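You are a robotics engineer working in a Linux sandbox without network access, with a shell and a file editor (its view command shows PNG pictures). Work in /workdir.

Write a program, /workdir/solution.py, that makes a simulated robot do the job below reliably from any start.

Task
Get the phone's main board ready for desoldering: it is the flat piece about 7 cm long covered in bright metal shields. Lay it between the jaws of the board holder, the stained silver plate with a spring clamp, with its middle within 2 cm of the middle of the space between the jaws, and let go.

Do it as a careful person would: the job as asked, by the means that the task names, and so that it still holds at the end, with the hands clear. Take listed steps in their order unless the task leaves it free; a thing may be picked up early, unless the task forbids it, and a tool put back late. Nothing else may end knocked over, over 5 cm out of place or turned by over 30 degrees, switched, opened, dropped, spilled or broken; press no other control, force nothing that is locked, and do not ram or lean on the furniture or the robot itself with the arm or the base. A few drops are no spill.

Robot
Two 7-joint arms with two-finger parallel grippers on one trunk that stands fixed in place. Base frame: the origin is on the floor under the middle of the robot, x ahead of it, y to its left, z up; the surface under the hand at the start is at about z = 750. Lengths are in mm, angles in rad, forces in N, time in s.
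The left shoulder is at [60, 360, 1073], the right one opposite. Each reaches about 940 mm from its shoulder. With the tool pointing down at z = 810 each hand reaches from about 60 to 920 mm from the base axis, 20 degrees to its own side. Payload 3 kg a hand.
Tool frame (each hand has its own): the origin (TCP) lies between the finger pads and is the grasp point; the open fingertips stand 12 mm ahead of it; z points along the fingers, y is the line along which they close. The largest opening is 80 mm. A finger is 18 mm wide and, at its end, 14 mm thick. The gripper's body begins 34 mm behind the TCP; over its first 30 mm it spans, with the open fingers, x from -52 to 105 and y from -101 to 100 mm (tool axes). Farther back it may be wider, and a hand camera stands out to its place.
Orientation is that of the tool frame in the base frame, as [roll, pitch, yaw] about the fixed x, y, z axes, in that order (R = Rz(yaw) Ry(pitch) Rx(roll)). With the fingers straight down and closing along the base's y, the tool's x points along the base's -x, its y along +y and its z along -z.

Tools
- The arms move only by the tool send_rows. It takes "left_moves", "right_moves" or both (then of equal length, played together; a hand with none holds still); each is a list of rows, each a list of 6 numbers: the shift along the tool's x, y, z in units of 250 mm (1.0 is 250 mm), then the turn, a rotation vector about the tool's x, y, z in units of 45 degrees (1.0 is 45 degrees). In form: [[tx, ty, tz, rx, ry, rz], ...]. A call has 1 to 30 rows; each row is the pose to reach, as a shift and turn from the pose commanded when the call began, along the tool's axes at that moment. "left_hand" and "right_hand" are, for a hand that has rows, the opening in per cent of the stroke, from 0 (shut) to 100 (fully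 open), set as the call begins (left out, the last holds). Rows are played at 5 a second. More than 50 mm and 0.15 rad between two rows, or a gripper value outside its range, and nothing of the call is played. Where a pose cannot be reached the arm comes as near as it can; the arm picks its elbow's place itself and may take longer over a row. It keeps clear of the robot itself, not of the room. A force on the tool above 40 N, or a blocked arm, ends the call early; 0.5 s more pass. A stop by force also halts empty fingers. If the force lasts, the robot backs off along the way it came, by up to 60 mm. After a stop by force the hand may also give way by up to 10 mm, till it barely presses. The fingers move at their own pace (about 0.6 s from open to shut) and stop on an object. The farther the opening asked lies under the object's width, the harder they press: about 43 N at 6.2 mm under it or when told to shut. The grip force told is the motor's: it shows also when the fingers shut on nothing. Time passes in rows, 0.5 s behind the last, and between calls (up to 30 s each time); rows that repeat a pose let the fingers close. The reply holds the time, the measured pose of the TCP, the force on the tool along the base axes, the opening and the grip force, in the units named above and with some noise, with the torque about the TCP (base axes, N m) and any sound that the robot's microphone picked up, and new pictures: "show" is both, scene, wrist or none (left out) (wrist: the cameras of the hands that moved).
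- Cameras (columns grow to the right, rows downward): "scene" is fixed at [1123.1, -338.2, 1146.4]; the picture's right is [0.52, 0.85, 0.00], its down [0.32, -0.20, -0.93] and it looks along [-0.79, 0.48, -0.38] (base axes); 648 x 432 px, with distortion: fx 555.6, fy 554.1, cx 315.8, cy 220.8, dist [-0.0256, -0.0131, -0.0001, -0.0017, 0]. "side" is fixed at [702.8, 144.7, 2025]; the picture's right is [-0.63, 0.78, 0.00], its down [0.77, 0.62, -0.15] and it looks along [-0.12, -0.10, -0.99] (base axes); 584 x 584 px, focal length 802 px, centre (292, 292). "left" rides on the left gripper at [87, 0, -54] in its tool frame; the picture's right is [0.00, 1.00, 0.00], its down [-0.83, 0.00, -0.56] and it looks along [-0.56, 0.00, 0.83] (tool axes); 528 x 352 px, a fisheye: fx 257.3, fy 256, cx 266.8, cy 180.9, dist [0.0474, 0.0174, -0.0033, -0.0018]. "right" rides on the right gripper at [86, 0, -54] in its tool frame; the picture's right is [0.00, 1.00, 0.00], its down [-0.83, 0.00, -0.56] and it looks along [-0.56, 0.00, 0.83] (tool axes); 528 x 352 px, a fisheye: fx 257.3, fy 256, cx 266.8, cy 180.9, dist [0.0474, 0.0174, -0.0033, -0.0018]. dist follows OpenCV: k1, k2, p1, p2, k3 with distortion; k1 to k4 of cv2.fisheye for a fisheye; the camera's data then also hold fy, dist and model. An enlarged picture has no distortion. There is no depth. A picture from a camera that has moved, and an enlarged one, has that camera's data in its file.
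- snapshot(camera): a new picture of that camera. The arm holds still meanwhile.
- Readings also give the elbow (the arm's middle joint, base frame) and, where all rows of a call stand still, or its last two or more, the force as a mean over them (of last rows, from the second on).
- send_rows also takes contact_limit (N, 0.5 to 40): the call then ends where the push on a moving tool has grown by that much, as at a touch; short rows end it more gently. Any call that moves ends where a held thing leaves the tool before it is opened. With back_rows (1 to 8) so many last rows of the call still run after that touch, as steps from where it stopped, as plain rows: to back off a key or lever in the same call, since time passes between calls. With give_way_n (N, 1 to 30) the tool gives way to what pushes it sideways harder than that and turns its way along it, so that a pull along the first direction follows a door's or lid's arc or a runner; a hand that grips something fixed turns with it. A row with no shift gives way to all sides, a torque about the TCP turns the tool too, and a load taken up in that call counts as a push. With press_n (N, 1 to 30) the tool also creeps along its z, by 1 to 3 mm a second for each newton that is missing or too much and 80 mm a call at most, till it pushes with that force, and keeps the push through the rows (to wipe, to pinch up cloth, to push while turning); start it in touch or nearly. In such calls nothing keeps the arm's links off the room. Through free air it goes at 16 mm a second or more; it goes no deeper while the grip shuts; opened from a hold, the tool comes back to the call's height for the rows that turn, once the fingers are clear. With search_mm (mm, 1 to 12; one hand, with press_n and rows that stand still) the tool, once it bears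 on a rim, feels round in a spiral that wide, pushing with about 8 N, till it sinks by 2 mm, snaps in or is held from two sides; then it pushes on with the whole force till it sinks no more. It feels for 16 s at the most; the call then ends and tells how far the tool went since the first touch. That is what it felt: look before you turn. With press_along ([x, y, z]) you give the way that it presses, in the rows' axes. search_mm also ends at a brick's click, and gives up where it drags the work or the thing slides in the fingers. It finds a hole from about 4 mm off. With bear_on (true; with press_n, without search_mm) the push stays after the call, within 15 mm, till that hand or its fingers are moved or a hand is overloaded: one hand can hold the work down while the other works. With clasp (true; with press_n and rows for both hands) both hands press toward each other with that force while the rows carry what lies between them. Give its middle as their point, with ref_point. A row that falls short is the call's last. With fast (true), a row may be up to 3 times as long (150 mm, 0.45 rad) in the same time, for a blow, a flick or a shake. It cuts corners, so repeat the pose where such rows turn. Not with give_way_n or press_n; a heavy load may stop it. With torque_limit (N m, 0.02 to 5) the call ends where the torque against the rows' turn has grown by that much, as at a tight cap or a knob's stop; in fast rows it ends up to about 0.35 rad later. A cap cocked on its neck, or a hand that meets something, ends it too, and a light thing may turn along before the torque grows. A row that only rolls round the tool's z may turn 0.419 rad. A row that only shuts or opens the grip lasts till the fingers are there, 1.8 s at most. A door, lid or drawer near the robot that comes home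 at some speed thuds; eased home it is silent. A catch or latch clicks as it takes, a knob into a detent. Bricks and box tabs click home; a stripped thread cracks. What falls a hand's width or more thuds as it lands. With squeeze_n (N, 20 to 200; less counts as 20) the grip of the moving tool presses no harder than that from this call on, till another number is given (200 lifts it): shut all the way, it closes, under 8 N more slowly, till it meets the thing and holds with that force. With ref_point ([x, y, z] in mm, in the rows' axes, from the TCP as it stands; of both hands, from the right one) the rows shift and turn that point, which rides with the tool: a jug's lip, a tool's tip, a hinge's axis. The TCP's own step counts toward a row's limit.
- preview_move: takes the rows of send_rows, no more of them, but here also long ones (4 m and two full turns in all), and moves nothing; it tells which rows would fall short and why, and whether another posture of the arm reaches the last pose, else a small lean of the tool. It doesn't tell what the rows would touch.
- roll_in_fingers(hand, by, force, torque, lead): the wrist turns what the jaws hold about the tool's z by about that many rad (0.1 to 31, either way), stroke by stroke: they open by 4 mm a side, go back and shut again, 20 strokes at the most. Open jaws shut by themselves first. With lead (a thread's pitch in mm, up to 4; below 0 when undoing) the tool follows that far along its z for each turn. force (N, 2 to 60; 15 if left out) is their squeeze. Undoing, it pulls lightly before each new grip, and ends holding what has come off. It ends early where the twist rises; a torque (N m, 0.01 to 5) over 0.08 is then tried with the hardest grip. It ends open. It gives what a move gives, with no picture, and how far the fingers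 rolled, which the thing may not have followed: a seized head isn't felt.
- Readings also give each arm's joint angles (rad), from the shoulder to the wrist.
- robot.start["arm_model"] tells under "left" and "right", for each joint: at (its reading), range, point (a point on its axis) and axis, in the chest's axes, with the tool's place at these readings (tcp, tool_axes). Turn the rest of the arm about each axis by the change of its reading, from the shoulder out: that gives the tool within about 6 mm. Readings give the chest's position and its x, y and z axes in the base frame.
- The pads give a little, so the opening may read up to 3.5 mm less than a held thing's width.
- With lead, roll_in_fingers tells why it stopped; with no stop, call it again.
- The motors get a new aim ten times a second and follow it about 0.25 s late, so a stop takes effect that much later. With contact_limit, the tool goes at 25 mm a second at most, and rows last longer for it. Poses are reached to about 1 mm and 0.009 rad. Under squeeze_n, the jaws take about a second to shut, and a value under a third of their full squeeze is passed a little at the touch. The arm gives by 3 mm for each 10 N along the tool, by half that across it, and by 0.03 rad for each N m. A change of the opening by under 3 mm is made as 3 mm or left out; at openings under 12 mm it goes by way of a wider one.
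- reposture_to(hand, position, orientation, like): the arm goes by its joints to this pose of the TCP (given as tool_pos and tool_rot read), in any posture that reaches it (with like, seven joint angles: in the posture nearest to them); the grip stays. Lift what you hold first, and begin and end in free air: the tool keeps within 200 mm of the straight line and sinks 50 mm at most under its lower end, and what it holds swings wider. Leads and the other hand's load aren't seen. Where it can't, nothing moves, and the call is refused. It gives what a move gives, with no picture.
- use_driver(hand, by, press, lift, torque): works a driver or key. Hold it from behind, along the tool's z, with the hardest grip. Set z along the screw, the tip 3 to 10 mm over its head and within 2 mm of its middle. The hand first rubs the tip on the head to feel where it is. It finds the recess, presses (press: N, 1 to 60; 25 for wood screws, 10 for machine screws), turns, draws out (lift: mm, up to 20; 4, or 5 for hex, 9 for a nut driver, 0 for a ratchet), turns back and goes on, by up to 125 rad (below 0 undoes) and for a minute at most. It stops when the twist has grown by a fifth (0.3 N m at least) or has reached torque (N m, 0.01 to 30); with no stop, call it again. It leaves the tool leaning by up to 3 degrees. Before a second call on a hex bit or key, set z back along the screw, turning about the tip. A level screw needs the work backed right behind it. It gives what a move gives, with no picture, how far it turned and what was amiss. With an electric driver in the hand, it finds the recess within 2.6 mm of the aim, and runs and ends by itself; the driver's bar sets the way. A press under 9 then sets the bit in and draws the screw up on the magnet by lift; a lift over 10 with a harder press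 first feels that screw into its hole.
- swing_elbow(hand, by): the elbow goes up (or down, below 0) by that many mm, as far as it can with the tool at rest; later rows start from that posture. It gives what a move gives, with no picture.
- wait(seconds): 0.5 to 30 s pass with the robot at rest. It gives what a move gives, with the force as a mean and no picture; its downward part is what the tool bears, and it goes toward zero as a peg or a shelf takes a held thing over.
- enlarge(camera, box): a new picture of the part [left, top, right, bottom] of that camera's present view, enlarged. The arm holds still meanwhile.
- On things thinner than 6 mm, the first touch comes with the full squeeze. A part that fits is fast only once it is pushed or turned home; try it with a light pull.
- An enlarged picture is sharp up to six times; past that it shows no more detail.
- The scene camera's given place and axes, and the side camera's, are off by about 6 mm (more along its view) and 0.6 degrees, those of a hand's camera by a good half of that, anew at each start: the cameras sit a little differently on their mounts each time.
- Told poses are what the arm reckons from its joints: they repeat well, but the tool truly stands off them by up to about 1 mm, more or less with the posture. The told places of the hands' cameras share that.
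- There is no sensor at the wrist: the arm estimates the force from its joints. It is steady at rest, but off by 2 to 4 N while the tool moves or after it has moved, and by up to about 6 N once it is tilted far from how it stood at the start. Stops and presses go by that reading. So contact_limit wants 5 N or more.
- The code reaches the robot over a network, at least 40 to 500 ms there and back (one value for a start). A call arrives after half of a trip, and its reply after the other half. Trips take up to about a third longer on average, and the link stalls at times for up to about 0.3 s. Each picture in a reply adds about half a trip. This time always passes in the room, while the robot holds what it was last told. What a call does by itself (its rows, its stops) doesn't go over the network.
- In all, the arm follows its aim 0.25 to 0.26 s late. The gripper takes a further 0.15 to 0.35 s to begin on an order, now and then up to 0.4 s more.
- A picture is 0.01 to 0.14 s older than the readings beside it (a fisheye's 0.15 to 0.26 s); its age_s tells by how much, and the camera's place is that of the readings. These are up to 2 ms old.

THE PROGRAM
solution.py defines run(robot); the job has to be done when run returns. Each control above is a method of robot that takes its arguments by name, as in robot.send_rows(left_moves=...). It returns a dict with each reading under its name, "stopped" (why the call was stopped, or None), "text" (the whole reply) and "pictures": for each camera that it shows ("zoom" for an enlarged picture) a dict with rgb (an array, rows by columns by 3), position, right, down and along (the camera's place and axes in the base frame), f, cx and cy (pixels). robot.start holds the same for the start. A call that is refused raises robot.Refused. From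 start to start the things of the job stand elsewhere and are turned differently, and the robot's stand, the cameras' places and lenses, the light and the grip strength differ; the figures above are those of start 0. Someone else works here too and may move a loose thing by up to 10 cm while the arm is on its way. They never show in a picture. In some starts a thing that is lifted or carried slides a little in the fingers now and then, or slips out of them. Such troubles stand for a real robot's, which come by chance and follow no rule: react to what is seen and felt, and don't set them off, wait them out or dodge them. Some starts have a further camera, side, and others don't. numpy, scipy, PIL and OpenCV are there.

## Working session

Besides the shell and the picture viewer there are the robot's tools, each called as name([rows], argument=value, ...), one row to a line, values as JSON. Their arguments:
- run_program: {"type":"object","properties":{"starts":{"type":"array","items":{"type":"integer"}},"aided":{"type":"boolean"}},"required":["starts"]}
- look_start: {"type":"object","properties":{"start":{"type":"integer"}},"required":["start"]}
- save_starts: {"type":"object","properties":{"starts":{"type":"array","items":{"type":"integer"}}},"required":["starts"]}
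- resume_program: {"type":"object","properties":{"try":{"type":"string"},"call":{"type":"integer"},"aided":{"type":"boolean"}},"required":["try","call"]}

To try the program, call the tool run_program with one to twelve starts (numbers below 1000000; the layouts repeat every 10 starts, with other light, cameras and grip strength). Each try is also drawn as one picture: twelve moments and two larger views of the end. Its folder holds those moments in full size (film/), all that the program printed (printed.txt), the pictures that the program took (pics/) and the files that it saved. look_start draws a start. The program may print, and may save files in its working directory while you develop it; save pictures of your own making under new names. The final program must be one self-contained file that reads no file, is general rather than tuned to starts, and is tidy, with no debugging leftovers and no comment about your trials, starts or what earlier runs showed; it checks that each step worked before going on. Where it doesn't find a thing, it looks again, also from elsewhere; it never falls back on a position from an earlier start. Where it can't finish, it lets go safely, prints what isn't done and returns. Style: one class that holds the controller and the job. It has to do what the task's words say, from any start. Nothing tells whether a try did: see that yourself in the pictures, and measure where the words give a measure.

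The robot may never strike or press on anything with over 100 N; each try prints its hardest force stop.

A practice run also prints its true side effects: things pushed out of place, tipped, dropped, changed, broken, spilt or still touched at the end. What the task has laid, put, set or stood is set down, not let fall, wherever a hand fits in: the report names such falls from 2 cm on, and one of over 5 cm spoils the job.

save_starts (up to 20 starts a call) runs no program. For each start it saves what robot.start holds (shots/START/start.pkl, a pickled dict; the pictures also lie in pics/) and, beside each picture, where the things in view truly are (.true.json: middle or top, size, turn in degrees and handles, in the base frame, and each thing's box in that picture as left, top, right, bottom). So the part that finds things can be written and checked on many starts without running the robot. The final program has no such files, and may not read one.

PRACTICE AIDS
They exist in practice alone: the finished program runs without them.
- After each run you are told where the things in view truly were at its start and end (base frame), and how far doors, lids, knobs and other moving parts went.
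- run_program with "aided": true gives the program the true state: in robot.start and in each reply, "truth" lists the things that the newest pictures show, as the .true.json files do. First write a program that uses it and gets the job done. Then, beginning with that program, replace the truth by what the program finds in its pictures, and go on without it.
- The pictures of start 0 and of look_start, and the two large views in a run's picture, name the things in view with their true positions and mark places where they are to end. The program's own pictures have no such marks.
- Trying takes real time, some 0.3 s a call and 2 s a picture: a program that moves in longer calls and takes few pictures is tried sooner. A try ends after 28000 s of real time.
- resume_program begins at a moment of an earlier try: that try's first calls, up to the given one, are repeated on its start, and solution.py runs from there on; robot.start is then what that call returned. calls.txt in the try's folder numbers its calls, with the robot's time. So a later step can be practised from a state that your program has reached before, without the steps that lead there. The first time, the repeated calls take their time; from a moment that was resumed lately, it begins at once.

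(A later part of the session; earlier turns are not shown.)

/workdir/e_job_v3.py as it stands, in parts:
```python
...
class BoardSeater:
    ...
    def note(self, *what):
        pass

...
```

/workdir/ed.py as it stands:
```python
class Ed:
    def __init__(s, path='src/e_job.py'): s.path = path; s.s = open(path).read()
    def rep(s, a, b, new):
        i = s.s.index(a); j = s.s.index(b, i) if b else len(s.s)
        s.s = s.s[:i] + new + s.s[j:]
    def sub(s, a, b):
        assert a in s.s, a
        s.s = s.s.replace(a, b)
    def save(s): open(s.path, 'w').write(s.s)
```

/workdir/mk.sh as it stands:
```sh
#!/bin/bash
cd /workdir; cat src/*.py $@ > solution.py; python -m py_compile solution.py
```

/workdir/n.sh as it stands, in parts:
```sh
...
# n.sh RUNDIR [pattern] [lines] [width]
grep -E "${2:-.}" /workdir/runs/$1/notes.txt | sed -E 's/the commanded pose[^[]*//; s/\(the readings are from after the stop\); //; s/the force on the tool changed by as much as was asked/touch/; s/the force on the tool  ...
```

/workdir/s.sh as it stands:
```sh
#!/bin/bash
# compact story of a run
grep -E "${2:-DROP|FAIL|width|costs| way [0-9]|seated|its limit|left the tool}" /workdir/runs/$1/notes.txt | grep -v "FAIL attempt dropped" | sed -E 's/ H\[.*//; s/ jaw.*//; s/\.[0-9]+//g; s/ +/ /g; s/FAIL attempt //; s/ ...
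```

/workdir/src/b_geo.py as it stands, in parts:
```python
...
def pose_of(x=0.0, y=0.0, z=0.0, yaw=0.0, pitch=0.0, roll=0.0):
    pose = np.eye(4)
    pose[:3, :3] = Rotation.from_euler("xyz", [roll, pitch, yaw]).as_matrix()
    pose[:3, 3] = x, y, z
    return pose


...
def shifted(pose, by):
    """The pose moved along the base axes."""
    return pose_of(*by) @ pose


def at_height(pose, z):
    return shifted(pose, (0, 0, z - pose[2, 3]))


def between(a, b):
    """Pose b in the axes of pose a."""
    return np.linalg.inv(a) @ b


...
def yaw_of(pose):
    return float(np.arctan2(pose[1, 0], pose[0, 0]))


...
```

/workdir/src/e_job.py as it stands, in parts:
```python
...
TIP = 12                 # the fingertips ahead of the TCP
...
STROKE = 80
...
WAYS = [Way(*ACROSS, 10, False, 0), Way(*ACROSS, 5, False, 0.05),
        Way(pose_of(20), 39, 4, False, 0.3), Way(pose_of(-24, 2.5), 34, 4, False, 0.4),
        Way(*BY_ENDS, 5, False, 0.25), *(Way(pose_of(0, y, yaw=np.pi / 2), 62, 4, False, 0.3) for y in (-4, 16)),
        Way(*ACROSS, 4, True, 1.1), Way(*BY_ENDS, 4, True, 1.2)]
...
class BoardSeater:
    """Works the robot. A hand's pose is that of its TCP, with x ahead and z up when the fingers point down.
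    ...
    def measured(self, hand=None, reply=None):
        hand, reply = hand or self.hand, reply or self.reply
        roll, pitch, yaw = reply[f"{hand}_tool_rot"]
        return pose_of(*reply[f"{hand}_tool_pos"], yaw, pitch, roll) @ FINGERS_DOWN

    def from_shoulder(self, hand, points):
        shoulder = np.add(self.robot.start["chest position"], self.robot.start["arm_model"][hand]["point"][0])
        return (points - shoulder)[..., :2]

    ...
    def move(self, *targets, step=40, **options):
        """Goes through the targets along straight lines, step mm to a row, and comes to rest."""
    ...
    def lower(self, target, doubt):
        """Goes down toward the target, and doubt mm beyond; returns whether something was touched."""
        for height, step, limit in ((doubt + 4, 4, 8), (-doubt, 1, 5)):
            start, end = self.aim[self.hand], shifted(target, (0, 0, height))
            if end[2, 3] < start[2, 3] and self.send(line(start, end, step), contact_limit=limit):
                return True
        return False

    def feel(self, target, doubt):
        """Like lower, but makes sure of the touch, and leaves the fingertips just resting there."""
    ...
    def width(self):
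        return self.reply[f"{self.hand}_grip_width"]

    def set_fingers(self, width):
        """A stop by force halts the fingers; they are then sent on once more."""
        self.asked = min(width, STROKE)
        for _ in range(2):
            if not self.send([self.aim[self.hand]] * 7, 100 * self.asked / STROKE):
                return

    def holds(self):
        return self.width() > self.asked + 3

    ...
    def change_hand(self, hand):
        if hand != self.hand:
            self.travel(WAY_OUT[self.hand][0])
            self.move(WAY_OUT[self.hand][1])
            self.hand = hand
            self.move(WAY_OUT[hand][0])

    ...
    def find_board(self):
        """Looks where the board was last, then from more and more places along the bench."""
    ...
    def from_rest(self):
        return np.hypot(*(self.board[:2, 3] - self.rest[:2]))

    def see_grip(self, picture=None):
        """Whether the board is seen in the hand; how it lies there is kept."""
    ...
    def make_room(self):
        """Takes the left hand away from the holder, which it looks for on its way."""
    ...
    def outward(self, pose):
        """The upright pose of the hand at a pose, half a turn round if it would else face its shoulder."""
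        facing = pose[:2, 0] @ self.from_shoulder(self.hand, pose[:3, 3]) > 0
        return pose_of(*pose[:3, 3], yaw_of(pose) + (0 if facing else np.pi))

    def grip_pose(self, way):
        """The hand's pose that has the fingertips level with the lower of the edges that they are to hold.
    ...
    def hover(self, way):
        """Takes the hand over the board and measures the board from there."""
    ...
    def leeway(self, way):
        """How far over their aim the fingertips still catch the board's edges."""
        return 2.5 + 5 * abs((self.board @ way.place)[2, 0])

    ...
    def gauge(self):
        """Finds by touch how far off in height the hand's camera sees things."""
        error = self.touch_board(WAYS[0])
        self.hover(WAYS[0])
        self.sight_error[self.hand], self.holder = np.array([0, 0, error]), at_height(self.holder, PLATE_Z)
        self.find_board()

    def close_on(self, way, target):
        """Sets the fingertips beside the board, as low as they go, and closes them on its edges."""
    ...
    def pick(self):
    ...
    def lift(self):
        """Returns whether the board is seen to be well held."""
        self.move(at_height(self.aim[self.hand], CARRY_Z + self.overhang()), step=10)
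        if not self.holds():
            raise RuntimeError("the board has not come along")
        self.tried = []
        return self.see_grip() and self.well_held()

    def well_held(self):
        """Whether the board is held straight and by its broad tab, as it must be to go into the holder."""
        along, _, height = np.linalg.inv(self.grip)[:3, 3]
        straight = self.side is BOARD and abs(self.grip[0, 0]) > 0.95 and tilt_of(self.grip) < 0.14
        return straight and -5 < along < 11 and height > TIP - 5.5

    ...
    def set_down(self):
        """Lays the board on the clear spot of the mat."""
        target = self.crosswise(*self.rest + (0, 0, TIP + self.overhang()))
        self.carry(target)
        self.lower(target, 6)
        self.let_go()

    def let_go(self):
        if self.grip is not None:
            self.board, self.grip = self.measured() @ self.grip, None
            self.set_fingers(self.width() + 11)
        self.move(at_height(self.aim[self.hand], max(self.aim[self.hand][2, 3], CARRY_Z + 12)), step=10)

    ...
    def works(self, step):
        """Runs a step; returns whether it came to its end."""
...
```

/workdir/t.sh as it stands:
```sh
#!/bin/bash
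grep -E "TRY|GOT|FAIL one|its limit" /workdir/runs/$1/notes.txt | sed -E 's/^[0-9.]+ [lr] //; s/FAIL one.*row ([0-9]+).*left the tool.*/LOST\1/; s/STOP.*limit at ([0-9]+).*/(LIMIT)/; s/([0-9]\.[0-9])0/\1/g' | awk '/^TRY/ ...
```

```bash
cd /workdir && for s in 42 41 24; do ./t.sh 038_start$s; echo; done
```

```text
TRY 0 0.01 7 z 765.7 765.7 765.7 f 0.4 roll 0.49 w 38.5 40.7 tabs 1.0 LOST5 
TRY 0 0.01 7 z 765.6 765.6 765.6 f 0.7 roll -0.61 w 37.7 40.1 tabs -1.0 GOT -12.63 r -2.82 
TRY 3.5 0 4.5 z 765.3 765.3 765.1 f 6.2 roll 0.02 w 38.5 24.5 tabs 1.0 GOT -12.47 r 0.82 
TRY 3.5 0 4.5 z 765.3 765.1 765.0 f 5.9 roll -0.03 w 38.5 24.7 tabs -1.0 GOT -12.69 r -0.03 
TRY 3.5 0 7 z 765.3 765.3 765.1 f 7.5 roll -0.03 w 38.5 41.0 tabs 1.0 GOT -12.15 r -0.12 
TRY 3.5 0 7 z 765.4 765.1 765.1 f 7.2 roll 0.03 w 38.1 40.9 tabs -1.0 GOT -12.02 r -0.95 
TRY 6 0 7 z 765.1 765.1 765.1 f 12.5 roll -0.03 w 38.1 40.8 tabs 1.0 GOT -12.36 r 1.14 LOST16 
TRY 6 0 7 z 765.3 765.2 765.7 f 11.4 roll 0.03 w 25.2 41.7 tabs -1.0 GOT -13.18 r 0.64 FAIL one the arm fell short FAIL one the arm fell short FAIL one the arm fell short


TRY 0 0.01 7 z 766.0 766.0 766.5 f 1.2 roll 0.66 w 24.8 28.1 tabs 1.0 GOT -14.16 r -0.34 (LIMIT) 
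TRY 0 0.01 7 z 765.8 765.8 765.8 f 0.3 roll -0.49 w 38.3 28.1 tabs -1.0 GOT -13.3 r 0.24 
TRY 0 0.01 7 z 766.0 766.1 766.1 f 1.6 roll -0.44 w 38.3 28.8 tabs -1.0 GOT -13.16 r -1.68 
TRY 0 0.01 7 z 766.1 766.2 766.7 f 0.0 roll 0.66 w 24.8 31.5 tabs 1.0 GOT -14.32 r -0.39 
TRY 3.5 0 4.5 z 765.4 765.4 765.5 f 8.8 roll -0.03 w 38.6 14.0 tabs 1.0 GOT -13.35 r 0.84 
TRY 3.5 0 4.5 z 765.6 765.6 765.5 f 6.5 roll -0.02 w 38.6 18.3 tabs -1.0 GOT -12.81 r -0.89 
TRY 3.5 0 4.5 z 765.6 765.4 765.4 f 6.2 roll -0.03 w 38.6 17.3 tabs -1.0 GOT -12.51 r 1.4 
TRY 3.5 0 4.5 z 765.5 765.5 765.6 f 7.1 roll -0.02 w 38.6 17.1 tabs 1.0 GOT -11.67 r -0.23 
TRY 3.5 0 7 z 765.4 765.4 765.5 f 7.7 roll -0.03 w 38.3 28.7 tabs 1.0 GOT -12.56 r 0.93 (LIMIT) 
TRY 3.5 0 7 z 765.5 765.5 765.4 f 6.9 roll 0.03 w 38.3 28.1 tabs -1.0 GOT -12.66 r 0.61 
TRY 3.5 0 7 z 765.4 765.3 765.5 f 5.4 roll -0.02 w 38.3 28.4 tabs -1.0 GOT -13.27 r -0.06 
TRY 3.5 0 7 z 765.4 765.4 765.5 f 7.5 roll 0.03 w 38.3 28.4 tabs 1.0 GOT -13.44 r 0.34 
TRY 6 0 7 z 765.5 765.5 765.6 f 13.2 roll -0.02 w 38.3 29.1 tabs 1.0 GOT -12.36 r 0.5 
TRY 6 0 7 z 765.5 765.5 765.5 f 12.6 roll -0.02 w 38.3 28.6 tabs -1.0 GOT -13.03 r -0.64 LOST13 
TRY 6 0 7 z 765.5 765.5 765.6 f 11.5 roll 0.03 w 38.3 28.7 tabs -1.0 GOT -12.57 r 0.14 
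TRY 6 0 7 z 765.6 765.5 765.6 f 11.1 roll -0.03 w 38.3 28.3 tabs 1.0 GOT -12.26 r 1.47 


TRY 0 0.01 7 z 766.0 766.0 766.0 f 2.3 roll 0.78 w 38.4 26.0 tabs 1.0 GOT -12.99 r 0.09 
TRY 0 0.01 7 z 765.6 765.6 765.8 f 0.8 roll -0.49 w 38.4 26.0 tabs -1.0 GOT -13.29 r -1.57 
TRY 0 0.01 7 z 765.8 765.8 765.7 f 0.8 roll 0.61 w 38.4 25.6 tabs 1.0 GOT -12.91 r 0.24 
TRY 3.5 0 4.5 z 765.7 765.5 765.3 f 6.9 roll 0.03 w 38.6 19.4 tabs 1.0 GOT -12.44 r 0.32 
TRY 3.5 0 4.5 z 765.2 765.1 765.4 f 6.6 roll 0.02 w 38.4 19.2 tabs -1.0 GOT -12.64 r -0.86 (LIMIT) 
TRY 3.5 0 4.5 z 765.5 765.4 765.4 f 7.3 roll 0.02 w 38.4 19.1 tabs -1.0 GOT -13.85 r -0.46 
TRY 3.5 0 4.5 z 765.5 765.5 765.6 f 6.3 roll -0.03 w 38.4 19.4 tabs 1.0 GOT -12.89 r 1.63 
TRY 3.5 0 7 z 765.5 765.4 765.4 f 8.2 roll -0.03 w 38.4 26.0 tabs 1.0 GOT -12.77 r 0.79 (LIMIT) 
TRY 3.5 0 7 z 765.4 765.4 765.3 f 6.5 roll -0.03 w 38.4 25.5 tabs -1.0 GOT -12.87 r -0.32 
TRY 3.5 0 7 z 765.5 765.5 765.5 f 7.1 roll -0.03 w 38.4 26.1 tabs -1.0 GOT -13.69 r -0.33 
TRY 3.5 0 7 z 765.5 765.5 765.5 f 6.0 roll 0.02 w 38.4 26.4 tabs 1.0 GOT -11.99 r 1.48 
TRY 6 0 7 z 765.3 765.3 765.2 f 11.8 roll -0.02 w 38.4 25.7 tabs 1.0 GOT -12.53 r 0.55 
TRY 6 0 7 z 765.6 765.5 765.7 f 12.3 roll 0.03 w 38.4 25.7 tabs -1.0 GOT -13.24 r -1.1 LOST5 FAIL one the board has moved 
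TRY 6 0 7 z 765.3 765.2 765.4 f 12.1 roll -0.03 w 38.4 26.0 tabs -1.0 GOT -12.67 r -0.97 
TRY 6 0 7 z 765.4 765.5 765.6 f 11.5 roll -0.02 w 38.4 26.5 tabs 1.0 GOT -13.69 r 0.51 
```

```bash
cd /workdir && for s in 41 24; do grep -B1 -A1 "its limit" runs/038_start$s/notes.txt | sed -E 's/stopped in //; s/the force on the tool//; s/; the commanded pose[^[]*//' | cut -c1-170; done; grep -h "hardest" -r runs/03[0-6]*/printed.txt | head; grep -c "its limit" runs/03[1-6]*/notes.txt | grep -v ":0"
```

```text
139.5 l STOP row 11 (left hand):  changed by as much as was asked[531.5 -254.8 765.4 y-39.4 p0.0 r0.0] [0.6, -1.4, 2.7] 58.70 None 
146.3 l STOP row 1 (left hand):  passed its limit at 40 N (the readings are from after the stop)[531.4 -255.6 765.4 y-39.3 p0.0 r-0.0] [1.6, -0.4, 1.7] 38.60 None 
148.6 l TRY 3.50 0 7 z 765.40 765.40 765.50 f 7.70 roll -0.03 w 38.30 28.70 tabs 1.00 
--
168.2 l STOP row 9 (left hand):  changed by as much as was asked[536.6 -250.6 765.6 y-38.4 p-0.1 r0.3] [0.2, -0.6, 3.0] 59.40 None 
175.1 l STOP row 1 (left hand):  passed its limit at 40 N (the readings are from after the stop)[536.5 -251.4 765.5 y-38.5 p0.0 r-0.0] [0.3, 0.9, 2.0] 38.60 None 
175.9 l STOP row 1 (left hand): the held thing left the tool[536.4 -251.4 765.5 y-38.5 p0.0 r-0.0] [0.9, -0.5, 1.4] 38.60 None 
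147.4 l STOP row 11 (left hand):  changed by as much as was asked[571.9 -197.5 765.5 y-40.1 p0.1 r0.1] [-1.5, 0.5, 2.3] 59.30 None 
154.6 l STOP row 1 (left hand):  passed its limit at 40 N (the readings are from after the stop)[572.3 -197.6 765.3 y-40.2 p0.0 r0.0] [0.3, 1.5, 2.5] 38.60 None 
156.7 l TRY 3.50 0 4.50 z 765.70 765.50 765.30 f 6.90 roll 0.03 w 38.60 19.40 tabs 1.00 
--
300.2 l STOP row 11 (left hand):  changed by as much as was asked[572.6 -198.4 765.5 y-117.3 p0.0 r0.0] [1.4, 1.2, 2.1] 59.50 None 
307.4 l STOP row 1 (left hand):  passed its limit at 40 N (the readings are from after the stop)[572.8 -198.5 765.5 y-117.3 p0.0 r0.0] [0.9, 0.9, 2.0] 38.40 None 
309.9 l TRY 6 0 7 z 765.60 765.50 765.70 f 12.30 roll 0.03 w 38.40 25.70 tabs -1.00 
runs/032_start45/notes.txt:1
runs/034_start48/notes.txt:1
```

```bash
cd /workdir && cp src/e_job.py e_job_v4.py && cat > e1.py <<'EOF'
from ed import Ed
e = Ed()
e.rep('    def grip_pose(self, way):', '    def hover(', '''    def grip_pose(self, way):
        """The hand's pose that has the fingertips level with the lower of the edges that they are to hold."""
        middle = self.board @ way.place
        return shifted(self.outward(middle), (0, 0, TIP - abs(middle[2, 1]) * way.width / 2))

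''')
e.rep('    def close_on(self, way, target):', '        seen = self.see_grip()\n        if not (abs', '''    def close_on(self, way, target):
        """Sets the fingertips beside the board, as low as they go, and closes them on its edges.

        Where they stand on what it lies on, they bear down at the last, so as not to ride over its thin tabs.
        """
        self.move(shifted(target, (0, 0, 35)), opening=100 * (way.width + 2 * way.room) / STROKE, step=10)
        stands = self.feel(target, 3)
        over = self.measured()[2, 3] - target[2, 3]
        if over > self.leeway(way):
            raise RuntimeError("a finger has come down on something")
        self.taken, self.grip = self.measured(), between(self.measured(), self.board)
        roll = self.grip[1, 2]
        self.set_fingers(way.width + 3)
        if stands and over < 1.5:
            self.move(shifted(self.aim[self.hand], (0, 0, -3.5)))
        self.set_fingers(way.width - 7)
        as_expected = abs(self.width() + 0.7 - way.width) < 2
        if not self.holds():
            self.set_fingers(self.asked - 14)
        self.move(at_height(self.aim[self.hand], self.measured()[2, 3]))
''')
e.sub("if self.hand == placer and self.well_held() and self.from_rest() < 140:", "if self.hand == placer and self.well_held() and self.width() > 35 and self.from_rest() < 140:")
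e.save()
EOF
PYTHONPATH=. python e1.py && ./mk.sh dev.py && grep -n "def close_on" -A32 src/e_job.py
```

```text
407:    def close_on(self, way, target):
408-        """Sets the fingertips beside the board, as low as they go, and closes them on its edges.
409-
410-        Where they stand on what it lies on, they bear down at the last, so as not to ride over its thin tabs.
411-        """
412-        self.move(shifted(target, (0, 0, 35)), opening=100 * (way.width + 2 * way.room) / STROKE, step=10)
413-        stands = self.feel(target, 3)
414-        over = self.measured()[2, 3] - target[2, 3]
415-        if over > self.leeway(way):
416-            raise RuntimeError("a finger has come down on something")
417-        self.taken, self.grip = self.measured(), between(self.measured(), self.board)
418-        roll = self.grip[1, 2]
419-        self.set_fingers(way.width + 3)
420-        if stands and over < 1.5:
421-            self.move(shifted(self.aim[self.hand], (0, 0, -3.5)))
422-        self.set_fingers(way.width - 7)
423-        as_expected = abs(self.width() + 0.7 - way.width) < 2
424-        if not self.holds():
425-            self.set_fingers(self.asked - 14)
426-        self.move(at_height(self.aim[self.hand], self.measured()[2, 3]))
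427-        seen = self.see_grip()
428-        if not (abs(self.grip[1, 2] - roll) < 0.1 and self.width() < way.width + 3 and (seen or as_expected)):
429-            raise RuntimeError("the fingers have not closed on the board's edges")
430-        if seen and as_expected and way.place is ACROSS[0] and self.well_held():
431-            self.sight_error[self.hand][1] += self.grip[1, 3]
432-            self.grip[1, 3] = 0
433-            self.tried = self.tried[:-1]
434-
435-    def pick(self):
436-        self.hover(WAYS[0])
437-        if self.hand not in self.sight_error:
438-            self.gauge()
439-        if self.marks is None:
```

run_program(starts=[42,41,24,35,47,48,49], aided=true)

```text
start 42: the program ran to its end; ended at 260 s after 139 calls; force stops 0; side effects: none; picture: runs/039_start42/film.png
truly, at the start (base frame, mm): phone main board middle [607.0, -195.0, 754.0], turned -90.0 degrees; holder jaws top [543.0, 265.0, 772.0], turned -64.0 degrees; ring light thumbscrew middle [538.0, 407.0, 971.0], turned to -0.0 degrees (shut 0.0, open 360.0); zoom knob middle [522.0, 427.0, 997.0], turned to 0.0 degrees (shut 0.0, open 270.0); microscope head middle [562.0, 450.0, 1048.0], slid to -0.0 (shut -20.0, open 20.0); focus knob middle [661.0, 374.0, 965.0], turned to -0.2 degrees (shut -300.0, open 300.0); soldering iron middle [471.0, 305.0, 764.0], turned 180.0 degrees; holder jaw middle [569.0, 278.0, 771.0], slid to -3.0 (shut -3.0, open 8.0); board holder middle [560.0, 273.0, 769.0], turned -64.0 degrees; solder wick spool middle [511.0, 355.0, 764.0], turned -90.0 degrees; solder paste jar middle [566.0, 370.0, 775.0], turned 10.0 degrees; black screwdriver middle [644.0, 284.0, 768.0], turned -174.0 degrees;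 stencil case middle [512.0, -50.0, 754.0], turned -90.0 degrees; glue tube cap middle [666.0, 276.0, 776.0], turned 174.0 degrees; plastic pry pick middle [545.0, -50.0, 753.0], turned -90.0 degrees; green chip middle [608.0, 394.0, 761.0], turned -94.0 degrees
truly, at the end (base frame, mm): phone main board middle [545.0, 262.0, 773.0], turned -65.0 degrees; holder jaws top [543.0, 265.0, 772.0], turned -64.0 degrees; grey screwdriver middle [528.0, 43.0, 761.0], turned 125.0 degrees; flux syringe cap middle [529.0, 10.0, 762.0], turned 118.0 degrees; toothbrush middle [525.0, 117.0, 758.0], turned 129.0 degrees; used wick piece middle [551.0, 86.0, 753.0], turned -90.0 degrees; flux syringe middle [562.0, 28.0, 762.0], turned 118.0 degrees; earpiece speaker middle [554.0, -2.0, 754.0], turned -89.0 degrees; stencil case middle [512.0, -50.0, 754.0], turned -90.0 degrees; plastic pry pick middle [545.0, -50.0, 753.0], turned -90.0 degrees; steel spatula middle [608.0, 107.0, 755.0], turned 128.0 degrees; crumpled tissue middle [600.0, 140.0, 760.0]; charging board middle [627.0, 64.0, 754.0], turned -90.0 degrees; flex cable middle [633.0, 39.0, 755.0], turned -90.0 degrees; phone battery middle [617.0, -30.0, 760.0], turned -91.0 degrees; alcohol bottle cap middle [697.0, 62.0, 868.0], turned -138.0 degrees
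truly, parts that move: ring light thumbscrew turns from 0 (shut) to 360 (open) degrees: -0 at the start, -0 to -0 on the way, -0 at the end; zoom knob turns from 0 (shut) to 270 (open) degrees: 0 at the start, 0 to 0 on the way, 0 at the end; microscope head slides from -20 (shut) to 20 (open) mm: -0 at the start, -0 to -0 on the way, -0 at the end; focus knob turns from -300 (shut) to 300 (open) degrees: -0.2 at the start, -0.2 to -0.2 on the way, -0.2 at the end; holder jaw slides from -3 (shut) to 8 (open) mm: -3 at the start, -3 to 1.4 on the way, -0 at the end; plate temperature dial turns from 0 (shut) to 270 (open) degrees: 0 at the start, 0 to 0 on the way, 0 at the end; copper wick root turns from -60 (shut) to 60 (open) degrees: 2.2 at the start, 2.2 to 2.2 on the way, 2.2 at the end; copper wick middle turns from -60 (shut) to 60 (open) degrees: 0.2 at the start, 0.2 to 0.2 on the way, 0.2 at the end
The board is clamped between the jaws of the holder.

start 41: the program ran to its end; ended at 148 s after 93 calls; force stops 0; side effects: none; picture: runs/039_start41/film.png
truly, at the start (base frame, mm): phone main board middle [588.0, -278.0, 754.0], turned -90.0 degrees; holder jaws top [543.0, 165.0, 772.0], turned -64.0 degrees; focus knob middle [661.0, 274.0, 965.0], turned to -0.2 degrees (shut -300.0, open 300.0); ring light thumbscrew middle [538.0, 307.0, 971.0], turned to -0.0 degrees (shut 0.0, open 360.0); microscope head middle [562.0, 350.0, 1048.0], slid to -0.0 (shut -20.0, open 20.0); zoom knob middle [522.0, 327.0, 997.0], turned to 0.0 degrees (shut 0.0, open 270.0); ring light switch middle [630.0, 388.0, 1023.0], turned to 44.0 degrees (shut 0.0, open 44.0); glue tube cap middle [666.0, 176.0, 776.0], turned 174.0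 degrees; holder jaw middle [569.0, 178.0, 771.0], slid to -3.0 (shut -3.0, open 8.0); plastic pry pick middle [545.0, -150.0, 753.0], turned -90.0 degrees; black screwdriver middle [644.0, 184.0, 768.0], turned -174.0 degrees; stencil case middle [512.0, -150.0, 754.0], turned -90.0 degrees; glue tube middle [672.0, 235.0, 772.0], turned 174.0 degrees; board holder middle [560.0, 173.0, 769.0], turned -64.0 degrees; alcohol bottle cap middle [697.0, -38.0, 868.0], turned -138.0 degrees; phone battery middle [617.0, -130.0, 760.0], turned -91.0 degrees
truly, at the end (base frame, mm): phone main board middle [546.0, 161.0, 773.0], turned -64.0 degrees; holder jaws top [544.0, 166.0, 772.0], turned -64.0 degrees; toothbrush middle [525.0, 17.0, 758.0], turned 129.0 degrees; soldering iron middle [471.0, 205.0, 764.0], turned 180.0 degrees; used wick piece middle [551.0, -14.0, 753.0], turned -90.0 degrees; grey screwdriver middle [528.0, -57.0, 761.0], turned 125.0 degrees; board holder middle [561.0, 174.0, 769.0], turned -64.0 degrees; crumpled tissue middle [600.0, 40.0, 760.0]; holder jaw middle [572.0, 179.0, 771.0], slid to -0.0 (shut -3.0, open 8.0); zoom knob middle [522.0, 327.0, 997.0], turned to 0.0 degrees (shut 0.0, open 270.0); steel spatula middle [608.0, 7.0, 755.0], turned 128.0 degrees; flux syringe cap middle [529.0, -90.0, 762.0], turned 118.0 degrees; flux syringe middle [562.0, -72.0, 762.0], turned 118.0 degrees; copper wick end middle [550.0, 206.0, 765.0], turned to 0.0 degrees (shut -60.0, open 60.0); copper wick middle middle [540.0, 219.0, 764.0], turned to 0.2 degrees (shut -60.0, open 60.0); soldering iron cord middle [491.0, 95.0, 687.0]
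truly, parts that move: focus knob turns from -300 (shut) to 300 (open) degrees: -0.2 at the start, -0.2 to -0.2 on the way, -0.2 at the end; ring light thumbscrew turns from 0 (shut) to 360 (open) degrees: -0 at the start, -0 to -0 on the way, -0 at the end; microscope head slides from -20 (shut) to 20 (open) mm: -0 at the start, -0 to -0 on the way, -0 at the end; zoom knob turns from 0 (shut) to 270 (open) degrees: 0 at the start, 0 to 0 on the way, 0 at the end; ring light switch turns from 0 (shut) to 44 (open) degrees: 44 at the start, 44 to 44 on the way, 44 at the end; holder jaw slides from -3 (shut) to 8 (open) mm: -3 at the start, -3 to 2.6 on the way, -0 at the end; tweezers arm turns from 0 (shut) to 3 (open) degrees: -0 at the start, -0 to -0 on the way, -0 at the end; copper wick end turns from -60 (shut) to 60 (open) degrees: 0 at the start, 0 to 0 on the way, 0 at the end
The board is clamped between the jaws of the holder.

start 24: the program ran to its end; ended at 205 s after 119 calls; force stops 1, the hardest at 40 N; side effects: none; picture: runs/039_start24/film.png
truly, at the start (base frame, mm): phone main board middle [581.0, -258.0, 754.0], turned -90.0 degrees; holder jaws top [543.0, 215.0, 772.0], turned -64.0 degrees; ring light thumbscrew middle [538.0, 357.0, 971.0], turned to -0.0 degrees (shut 0.0, open 360.0); zoom knob middle [522.0, 377.0, 997.0], turned to 0.0 degrees (shut 0.0, open 270.0); microscope head middle [562.0, 400.0, 1048.0], slid to -0.0 (shut -20.0, open 20.0); focus knob middle [661.0, 324.0, 965.0], turned to -0.2 degrees (shut -300.0, open 300.0); marker pen middle [703.0, -128.0, 757.0], turned -1.0 degrees; phone battery middle [617.0, -80.0, 760.0], turned -91.0 degrees; opened phone middle [629.0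, -82.0, 757.0], turned -91.0 degrees; plastic pry pick middle [545.0, -100.0, 753.0], turned -90.0 degrees; alcohol bottle cap middle [697.0, 12.0, 868.0], turned -138.0 degrees; stencil case middle [512.0, -100.0, 754.0], turned -90.0 degrees; marker pen cap middle [703.0, -78.0, 757.0], turned -1.0 degrees; steel dipping dish middle [705.0, -360.0, 764.0], turned -90.0 degrees; purple screwdriver middle [721.0, -97.0, 757.0], turned 2.0 degrees; tweezers arm middle [727.0, -89.0, 757.0], turned to -0.0 degrees (shut 0.0, open 3.0)
truly, at the end (base frame, mm): phone main board middle [540.0, 222.0, 774.0], turned 116.0 degrees; holder jaws top [543.0, 215.0, 772.0], turned -64.0 degrees; toothbrush middle [525.0, 66.0, 758.0], turned 129.0 degrees; grey screwdriver middle [528.0, -7.0, 761.0], turned 125.0 degrees; used wick piece middle [551.0, 36.0, 753.0], turned -90.0 degrees; flux syringe cap middle [529.0, -40.0, 762.0], turned 118.0 degrees; flux syringe middle [562.0, -22.0, 762.0], turned 118.0 degrees; crumpled tissue middle [600.0, 90.0, 760.0]; steel spatula middle [608.0, 57.0, 755.0], turned 128.0 degrees; earpiece speaker middle [554.0, -52.0, 754.0], turned -89.0 degrees; stencil case middle [512.0, -100.0, 754.0], turned -90.0 degrees; zoom knob middle [522.0, 377.0, 997.0], turned to 0.0 degrees (shut 0.0, open 270.0); soldering iron middle [471.0, 255.0, 764.0], turned 180.0 degrees; charging board middle [627.0, 14.0, 754.0], turned -90.0 degrees; board holder middle [560.0, 223.0, 769.0], turned -64.0 degrees; plastic pry pick middle [545.0, -100.0, 753.0], turned -90.0 degrees
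truly, parts that move: ring light thumbscrew turns from 0 (shut) to 360 (open) degrees: -0 at the start, -0 to -0 on the way, -0 at the end; zoom knob turns from 0 (shut) to 270 (open) degrees: 0 at the start, 0 to 0 on the way, 0 at the end; microscope head slides from -20 (shut) to 20 (open) mm: -0 at the start, -0 to -0 on the way, -0 at the end; focus knob turns from -300 (shut) to 300 (open) degrees: -0.2 at the start, -0.2 to -0.2 on the way, -0.2 at the end; tweezers arm turns from 0 (shut) to 3 (open) degrees: -0 at the start, -0 to -0 on the way, -0 at the end; holder jaw slides from -3 (shut) to 8 (open) mm: -3 at the start, -3 to 1.3 on the way, -0 at the end; copper wick end turns from -60 (shut) to 60 (open) degrees: 0 at the start, 0 to 0 on the way, 0 at the end; copper wick middle turns from -60 (shut) to 60 (open) degrees: 0.2 at the start, 0.2 to 0.2 on the way, 0.2 at the end
The board is clamped between the jaws of the holder.

start 35: the program ran to its end; ended at 137 s after 63 calls; force stops 0; side effects: none; picture: runs/039_start35/film.png
truly, at the start (base frame, mm): phone main board middle [543.0, -255.0, 754.0], turned -90.0 degrees; holder jaws top [493.0, 215.0, 772.0], turned -64.0 degrees; ring light thumbscrew middle [488.0, 357.0, 971.0], turned to -0.0 degrees (shut 0.0, open 360.0); focus knob middle [611.0, 324.0, 965.0], turned to -0.2 degrees (shut -300.0, open 300.0); zoom knob middle [472.0, 377.0, 997.0], turned to 0.0 degrees (shut 0.0, open 270.0); microscope head middle [512.0, 400.0, 1048.0], slid to -0.0 (shut -20.0, open 20.0); plastic pry pick middle [495.0, -100.0, 753.0], turned -90.0 degrees; phone battery middle [567.0, -80.0, 760.0], turned -91.0 degrees; stencil case middle [462.0, -100.0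, 754.0], turned -90.0 degrees; opened phone middle [579.0, -82.0, 757.0], turned -91.0 degrees; holder jaw middle [519.0, 228.0, 771.0], slid to -3.0 (shut -3.0, open 8.0); marker pen middle [653.0, -128.0, 757.0], turned -1.0 degrees; copper wick end middle [500.0, 256.0, 765.0], turned to 0.0 degrees (shut -60.0, open 60.0); alcohol bottle cap middle [647.0, 12.0, 868.0], turned -138.0 degrees; solder paste jar middle [516.0, 320.0, 775.0], turned 10.0 degrees; board holder middle [510.0, 223.0, 769.0], turned -64.0 degrees
truly, at the end (base frame, mm): phone main board middle [496.0, 211.0, 773.0], turned -65.0 degrees; holder jaws top [494.0, 215.0, 772.0], turned -64.0 degrees; toothbrush middle [475.0, 67.0, 758.0], turned 129.0 degrees; used wick piece middle [501.0, 36.0, 753.0], turned -90.0 degrees; grey screwdriver middle [478.0, -7.0, 761.0], turned 125.0 degrees; flux syringe middle [512.0, -22.0, 762.0], turned 118.0 degrees; flux syringe cap middle [479.0, -40.0, 762.0], turned 118.0 degrees; crumpled tissue middle [550.0, 90.0, 760.0]; zoom knob middle [472.0, 377.0, 997.0], turned to 0.0 degrees (shut 0.0, open 270.0); steel spatula middle [558.0, 57.0, 755.0], turned 128.0 degrees; ring light thumbscrew middle [488.0, 357.0, 971.0], turned to -0.0 degrees (shut 0.0, open 360.0); alcohol bottle cap middle [647.0, 12.0, 868.0], turned -138.0 degrees; earpiece speaker middle [504.0, -52.0, 754.0], turned -89.0 degrees; charging board middle [577.0, 14.0, 754.0], turned -90.0 degrees; green film scrap middle [587.0, 44.0, 753.0], turned -90.0 degrees; flex cable middle [583.0, -11.0, 755.0], turned -90.0 degrees
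truly, parts that move: ring light thumbscrew turns from 0 (shut) to 360 (open) degrees: -0 at the start, -0 to -0 on the way, -0 at the end; focus knob turns from -300 (shut) to 300 (open) degrees: -0.2 at the start, -0.2 to -0.2 on the way, -0.2 at the end; zoom knob turns from 0 (shut) to 270 (open) degrees: 0 at the start, 0 to 0 on the way, 0 at the end; microscope head slides from -20 (shut) to 20 (open) mm: -0 at the start, -0 to -0 on the way, -0 at the end; holder jaw slides from -3 (shut) to 8 (open) mm: -3 at the start, -3 to 1.5 on the way, -0 at the end; copper wick end turns from -60 (shut) to 60 (open) degrees: 0 at the start, 0 to 0 on the way, 0 at the end; copper wick middle turns from -60 (shut) to 60 (open) degrees: 0.2 at the start, 0.2 to 0.2 on the way, 0.2 at the end; copper wick root turns from -60 (shut) to 60 (open) degrees: 2.2 at the start, 2.2 to 2.3 on the way, 2.3 at the end
The board is clamped between the jaws of the holder.

start 47: the program ran to its end; ended at 154 s after 88 calls; force stops 0; side effects: none; picture: runs/039_start47/film.png
truly, at the start (base frame, mm): phone main board middle [617.0, -266.0, 754.0], turned -90.0 degrees; holder jaws top [543.0, 215.0, 772.0], turned -64.0 degrees; focus knob middle [661.0, 324.0, 965.0], turned to -0.2 degrees (shut -300.0, open 300.0); ring light thumbscrew middle [538.0, 357.0, 971.0], turned to -0.0 degrees (shut 0.0, open 360.0); zoom knob middle [522.0, 377.0, 997.0], turned to 0.0 degrees (shut 0.0, open 270.0); microscope head middle [562.0, 400.0, 1048.0], slid to -0.0 (shut -20.0, open 20.0); alcohol bottle cap middle [697.0, 12.0, 868.0], turned -138.0 degrees; ring light switch middle [630.0, 438.0, 1023.0], turned to 44.0 degrees (shut 0.0, open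 44.0); holder jaw middle [569.0, 228.0, 771.0], slid to -3.0 (shut -3.0, open 8.0); board holder middle [560.0, 223.0, 769.0], turned -64.0 degrees; black screwdriver middle [644.0, 234.0, 768.0], turned -174.0 degrees; glue tube cap middle [666.0, 226.0, 776.0], turned 174.0 degrees; copper wick end middle [550.0, 256.0, 765.0], turned to 0.0 degrees (shut -60.0, open 60.0); crumpled tissue middle [600.0, 90.0, 760.0]; copper wick middle middle [540.0, 269.0, 764.0], turned to 0.2 degrees (shut -60.0, open 60.0); copper wick root middle [528.0, 281.0, 763.0], turned to 2.2 degrees (shut -60.0, open 60.0)
truly, at the end (base frame, mm): phone main board middle [547.0, 212.0, 773.0], turned -64.0 degrees; holder jaws top [545.0, 216.0, 772.0], turned -64.0 degrees; toothbrush middle [525.0, 67.0, 758.0], turned 129.0 degrees; grey screwdriver middle [528.0, -7.0, 761.0], turned 125.0 degrees; used wick piece middle [551.0, 36.0, 753.0], turned -90.0 degrees; flux syringe cap middle [529.0, -40.0, 762.0], turned 118.0 degrees; flux syringe middle [562.0, -22.0, 762.0], turned 118.0 degrees; crumpled tissue middle [600.0, 90.0, 760.0]; steel spatula middle [608.0, 57.0, 755.0], turned 128.0 degrees; earpiece speaker middle [554.0, -52.0, 754.0], turned -89.0 degrees; stencil case middle [512.0, -100.0, 754.0], turned -90.0 degrees; zoom knob middle [522.0, 377.0, 997.0], turned to 0.0 degrees (shut 0.0, open 270.0); soldering iron middle [471.0, 255.0, 764.0], turned 180.0 degrees; charging board middle [627.0, 14.0, 754.0], turned -90.0 degrees; board holder middle [562.0, 224.0, 769.0], turned -64.0 degrees; plastic pry pick middle [545.0, -100.0, 753.0], turned -90.0 degrees
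truly, parts that move: focus knob turns from -300 (shut) to 300 (open) degrees: -0.2 at the start, -0.2 to -0.2 on the way, -0.2 at the end; ring light thumbscrew turns from 0 (shut) to 360 (open) degrees: -0 at the start, -0 to -0 on the way, -0 at the end; zoom knob turns from 0 (shut) to 270 (open) degrees: 0 at the start, 0 to 0 on the way, 0 at the end; microscope head slides from -20 (shut) to 20 (open) mm: -0 at the start, -0 to -0 on the way, -0 at the end; ring light switch turns from 0 (shut) to 44 (open) degrees: 44 at the start, 44 to 44 on the way, 44 at the end; holder jaw slides from -3 (shut) to 8 (open) mm: -3 at the start, -3 to 1.2 on the way, -0 at the end; copper wick end turns from -60 (shut) to 60 (open) degrees: 0 at the start, 0 to 0 on the way, 0 at the end; copper wick middle turns from -60 (shut) to 60 (open) degrees: 0.2 at the start, 0.2 to 0.2 on the way, 0.2 at the end
The board is clamped between the jaws of the holder.

start 48: the program ran to its end; ended at 134 s after 74 calls; force stops 1, the hardest at 40 N; side effects: none; picture: runs/039_start48/film.png
truly, at the start (base frame, mm): phone main board middle [616.0, -245.0, 754.0], turned -90.0 degrees; holder jaws top [543.0, 215.0, 772.0], turned -64.0 degrees; ring light thumbscrew middle [538.0, 357.0, 971.0], turned to -0.0 degrees (shut 0.0, open 360.0); focus knob middle [661.0, 324.0, 965.0], turned to -0.2 degrees (shut -300.0, open 300.0); zoom knob middle [522.0, 377.0, 997.0], turned to 0.0 degrees (shut 0.0, open 270.0); microscope head middle [562.0, 400.0, 1048.0], slid to -0.0 (shut -20.0, open 20.0); holder jaw middle [569.0, 228.0, 771.0], slid to -3.0 (shut -3.0, open 8.0); copper wick end middle [550.0, 256.0, 765.0], turned to 0.0 degrees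 (shut -60.0, open 60.0); board holder middle [560.0, 223.0, 769.0], turned -64.0 degrees; copper wick middle middle [540.0, 269.0, 764.0], turned to 0.2 degrees (shut -60.0, open 60.0); solder paste jar middle [566.0, 320.0, 775.0], turned 10.0 degrees; copper wick root middle [528.0, 281.0, 763.0], turned to 2.2 degrees (shut -60.0, open 60.0); solder wick spool middle [511.0, 305.0, 764.0], turned -90.0 degrees; glue tube cap middle [666.0, 226.0, 776.0], turned 174.0 degrees; black screwdriver middle [644.0, 234.0, 768.0], turned -174.0 degrees; soldering iron middle [471.0, 255.0, 764.0], turned 180.0 degrees
truly, at the end (base frame, mm): phone main board middle [545.0, 211.0, 773.0], turned -65.0 degrees; holder jaws top [543.0, 215.0, 772.0], turned -64.0 degrees; toothbrush middle [525.0, 67.0, 758.0], turned 129.0 degrees; grey screwdriver middle [528.0, -7.0, 761.0], turned 125.0 degrees; used wick piece middle [551.0, 36.0, 753.0], turned -90.0 degrees; flux syringe cap middle [529.0, -40.0, 762.0], turned 118.0 degrees; flux syringe middle [562.0, -22.0, 762.0], turned 118.0 degrees; crumpled tissue middle [600.0, 90.0, 760.0]; steel spatula middle [608.0, 57.0, 755.0], turned 128.0 degrees; earpiece speaker middle [554.0, -52.0, 754.0], turned -89.0 degrees; stencil case middle [512.0, -100.0, 754.0], turned -90.0 degrees; soldering iron middle [471.0, 255.0, 764.0], turned 180.0 degrees; charging board middle [627.0, 14.0, 754.0], turned -90.0 degrees; board holder middle [560.0, 223.0, 769.0], turned -64.0 degrees; plastic pry pick middle [545.0, -100.0, 753.0], turned -90.0 degrees; green film scrap middle [637.0, 44.0, 753.0], turned -90.0 degrees
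truly, parts that move: ring light thumbscrew turns from 0 (shut) to 360 (open) degrees: -0 at the start, -0 to -0 on the way, -0 at the end; focus knob turns from -300 (shut) to 300 (open) degrees: -0.2 at the start, -0.2 to -0.2 on the way, -0.2 at the end; zoom knob turns from 0 (shut) to 270 (open) degrees: 0 at the start, 0 to 0 on the way, 0 at the end; microscope head slides from -20 (shut) to 20 (open) mm: -0 at the start, -0 to -0 on the way, -0 at the end; holder jaw slides from -3 (shut) to 8 (open) mm: -3 at the start, -3 to 3 on the way, -0 at the end; copper wick end turns from -60 (shut) to 60 (open) degrees: 0 at the start, 0 to 0 on the way, 0 at the end; copper wick middle turns from -60 (shut) to 60 (open) degrees: 0.2 at the start, 0.2 to 0.2 on the way, 0.2 at the end; copper wick root turns from -60 (shut) to 60 (open) degrees: 2.2 at the start, 2.2 to 2.2 on the way, 2.2 at the end
The board is clamped between the jaws of the holder.

start 49: the program ran to its end; ended at 186 s after 84 calls; force stops 0; side effects: none; picture: runs/039_start49/film.png
truly, at the start (base frame, mm): phone main board middle [587.0, -168.0, 754.0], turned -90.0 degrees; holder jaws top [543.0, 265.0, 772.0], turned -64.0 degrees; ring light thumbscrew middle [538.0, 407.0, 971.0], turned to -0.0 degrees (shut 0.0, open 360.0); zoom knob middle [522.0, 427.0, 997.0], turned to 0.0 degrees (shut 0.0, open 270.0); microscope head middle [562.0, 450.0, 1048.0], slid to -0.0 (shut -20.0, open 20.0); soldering iron middle [471.0, 305.0, 764.0], turned 180.0 degrees; alcohol bottle cap middle [697.0, 62.0, 868.0], turned -138.0 degrees; focus knob middle [661.0, 374.0, 965.0], turned to -0.2 degrees (shut -300.0, open 300.0); copper wick root middle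 [528.0, 331.0, 763.0], turned to 2.2 degrees (shut -60.0, open 60.0); board holder middle [560.0, 273.0, 769.0], turned -64.0 degrees; solder wick spool middle [511.0, 355.0, 764.0], turned -90.0 degrees; copper wick middle middle [540.0, 320.0, 764.0], turned to 0.2 degrees (shut -60.0, open 60.0); holder jaw middle [569.0, 278.0, 771.0], slid to -3.0 (shut -3.0, open 8.0); marker pen middle [703.0, -78.0, 757.0], turned -1.0 degrees; copper wick end middle [550.0, 306.0, 765.0], turned to 0.0 degrees (shut -60.0, open 60.0); phone battery middle [617.0, -30.0, 760.0], turned -91.0 degrees
truly, at the end (base frame, mm): phone main board middle [545.0, 262.0, 773.0], turned -65.0 degrees; holder jaws top [544.0, 266.0, 772.0], turned -64.0 degrees; grey screwdriver middle [528.0, 43.0, 761.0], turned 125.0 degrees; flux syringe cap middle [529.0, 10.0, 762.0], turned 118.0 degrees; toothbrush middle [525.0, 117.0, 758.0], turned 129.0 degrees; used wick piece middle [551.0, 86.0, 753.0], turned -90.0 degrees; flux syringe middle [562.0, 28.0, 762.0], turned 118.0 degrees; earpiece speaker middle [554.0, -2.0, 754.0], turned -89.0 degrees; stencil case middle [512.0, -50.0, 754.0], turned -90.0 degrees; plastic pry pick middle [545.0, -50.0, 753.0], turned -90.0 degrees; steel spatula middle [608.0, 107.0, 755.0], turned 128.0 degrees; crumpled tissue middle [600.0, 140.0, 760.0]; charging board middle [627.0, 64.0, 754.0], turned -90.0 degrees; flex cable middle [633.0, 39.0, 755.0], turned -90.0 degrees; phone battery middle [617.0, -30.0, 760.0], turned -91.0 degrees; alcohol bottle cap middle [697.0, 62.0, 868.0], turned -138.0 degrees
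truly, parts that move: ring light thumbscrew turns from 0 (shut) to 360 (open) degrees: -0 at the start, -0 to -0 on the way, -0 at the end; zoom knob turns from 0 (shut) to 270 (open) degrees: 0 at the start, 0 to 0 on the way, 0 at the end; microscope head slides from -20 (shut) to 20 (open) mm: -0 at the start, -0 to -0 on the way, -0 at the end; focus knob turns from -300 (shut) to 300 (open) degrees: -0.2 at the start, -0.2 to -0.2 on the way, -0.2 at the end; copper wick root turns from -60 (shut) to 60 (open) degrees: 2.2 at the start, 2.2 to 2.2 on the way, 2.2 at the end; copper wick middle turns from -60 (shut) to 60 (open) degrees: 0.2 at the start, 0.2 to 0.2 on the way, 0.2 at the end; holder jaw slides from -3 (shut) to 8 (open) mm: -3 at the start, -3 to 0.9 on the way, -0 at the end; copper wick end turns from -60 (shut) to 60 (open) degrees: 0 at the start, 0 to 0 on the way, 0 at the end
The board is clamped between the jaws of the holder.
```

```bash
cd /workdir; for s in 42 41 24 35 47 48 49; do echo "== $s"; ./s.sh 039_start$s | grep -v "^$" | grep -v "FAIL-not deeper"; done
```

```text
== 42
27 [607 -193 752 y0 p0 r-0] way 0 width 38
48 FAIL-not lift True [-2 0 -12 y1 p-0 r-0] 
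88 [581 -145 752 y-40 p0 r-0] way 0 width 38
109 STOP row 10 LEFT
109 row 10 LEFT
116 [572 -150 752 y-79 p0 r-0] way 0 width 38
146 STOP row 6 LEFT
146 row 6 LEFT
153 [570 -144 752 y-124 p0 r0] way 0 width 38
173 STOP row 3 LEFT
173 row 3 LEFT
179 [564 -140 752 y-124 p0 r0] way 0 width 38
226 FAIL-not lift True [0 -0 -8 y1 p-1 r0] 
255 seated [0 -4 7 y-0 p0 r-0] B[545, 262, 773] y-65 t0 [772, 775]
== 41
30 the board has moved 
46 [644 -270 753 y-4 p-0 r-0] way 0 width 38
66 STOP row 12 LEFT
66 row 12 LEFT
72 [549 -264 753 y-58 p0 r-0] way 0 width 38
116 FAIL-not lift True [-2 1 -8 y1 p-1 r-0] 
145 seated [0 -4 8 y0 p0 r-0] B[546, 161, 773] y-64 t0 [772, 775]
== 24
13 the board has moved 
31 [522 -189 753 y12 p0 r0] way 0 
46 LIMIT at 40 N (the readings are from after the stop); the commanded pose is now the measured one [525 -188 
79 FAIL-not lift True [2 -1 -8 y1 p-2 r0] 
83 STOP row 15 LEFT
83 row 15 LEFT
93 [547 111 760 y-55 p-4 r4] way 0 width 59 HIGH 
107 [547 109 759 y-55 p-7 r2] way 2 width 24 MISS 
133 [541 107 760 y-53 p-6 r0] way 1 width 24
153 FAIL-not lift True [1 6 -15 y-179 p-5 r-1] 
171 STOP row 6 LEFT
171 row 6 LEFT
178 [533 216 774 y-152 p-4 r-1] way 0 width 38
201 seated [-0 7 7 y-179 p0 r-0] B[540, 222, 774] y116 t1 [772, 775]
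== 35
16 the board has moved 
40 [620 -223 753 y-2 p0 r-0] way 0 width 38
95 FAIL-not lift True [-2 -1 -9 y0 p-1 r-0] 
131 seated [-0 -4 7 y-0 p0 r0] B[496, 211, 773] y-65 t1 [772, 775]
== 47
26 the board has moved 
45 [652 -187 753 y12 p0 r0] way 0 width 38
66 STOP row 12 LEFT
66 row 12 LEFT
72 [607 -204 753 y-36 p0 r-0] way 0 width 38
118 FAIL-not lift True [0 -0 -8 y1 p-3 r0] 
150 seated [-0 -3 7 y0 p0 r0] B[547, 212, 773] y-64 t1 [772, 775]
== 48
25 [614 -244 752 y0 p0 r-0] way 0 
41 LIMIT at 40 N (the readings are from after the stop); the commanded pose is now the measured one [615 -244 
46 STOP row 5 LEFT
46 row 5 LEFT
53 [618 -250 752 y-8 p0 r-0] way 0 width 38
99 FAIL-not lift True [2 -0 -9 y2 p-2 r0] 
130 seated [-0 -4 8 y0 p0 r-0] B[545, 211, 773] y-65 t0 [772, 775]
== 49
37 [587 -165 753 y0 p0 r-0] way 0 width 38
66 STOP row 5 LEFT
95 FAIL-not lift None [-2 0 -12 y1 p0 r0] 
95 the board has not come along 
102 [577 -136 753 y-126 p0 r0] way 0 width 38
151 FAIL-not lift True [-3 -0 -8 y1 p-1 r-0] 
180 seated [0 -4 7 y0 p0 r0] B[545, 262, 773] y-65 t1 [772, 775]
```

```bash
cd /workdir && cat > x14.py <<'EOF'


def _close(s, way, press, pre, sq):
    target = s.grip_pose(way)
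    s.move(shifted(target, (0, 0, 20)), opening=100 * (way.width + 2 * way.room) / STROKE, step=10, squeeze_n=200)
    s.feel(target, 3)
    s.taken, s.grip = s.measured(), between(s.measured(), s.board)
    s.note('TRY', press, pre, sq)
    s.set_fingers(way.width + pre)
    w0 = s.width()
    s.move(shifted(s.aim[s.hand], (0, 0, -press)), squeeze_n=sq)
    s.set_fingers(way.width - 7)
    if not s.holds(): s.set_fingers(s.asked - 14)
    w = s.width(); gf = s.reply[s.hand + '_grasp_force']
    s.move(shifted(s.aim[s.hand], (0, 0, 10 + press)), step=6)
    s.see_grip()
    s.note('GOT', w0, w, gf, s.grip[2, 3])
    if w > 36: s.sight_error[s.hand][1] += s.grip[1, 3] * np.random.rand()


def run(robot):
    s = BoardSeater(robot)
    s.make_room(); s.hand = 'right'
    def first():
        s.find_board(); s.pick(); s.lift(); s.set_down()
    while not s.works(first): s.works(s.recover)
    for i in range(8):
        if i == 4: s.change_hand('left'); s.hover(WAYS[0]); s.gauge()
        for k, v in enumerate(((3.5, 3, 45), (3.5, 1.3, 200), (2, 3, 200))):
            def one():
                s.hover(WAYS[0])
                _close(s, WAYS[0], *v)
                x, y = s.from_shoulder(s.hand, s.rest)
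                yaw = yaw_of(s.aim[s.hand])
                if k == 2: yaw = np.arctan2(y, x) + np.random.uniform(-1.4, 1.4)
                t = pose_of(*s.rest + (0, 0, TIP), yaw)
                s.move(at_height(t, s.aim[s.hand][2, 3]), step=10)
                s.lower(t, 4); s.let_go()
            if not s.works(one): s.works(s.recover)
EOF
./mk.sh dev.py x14.py
```

```text
(no output)
```

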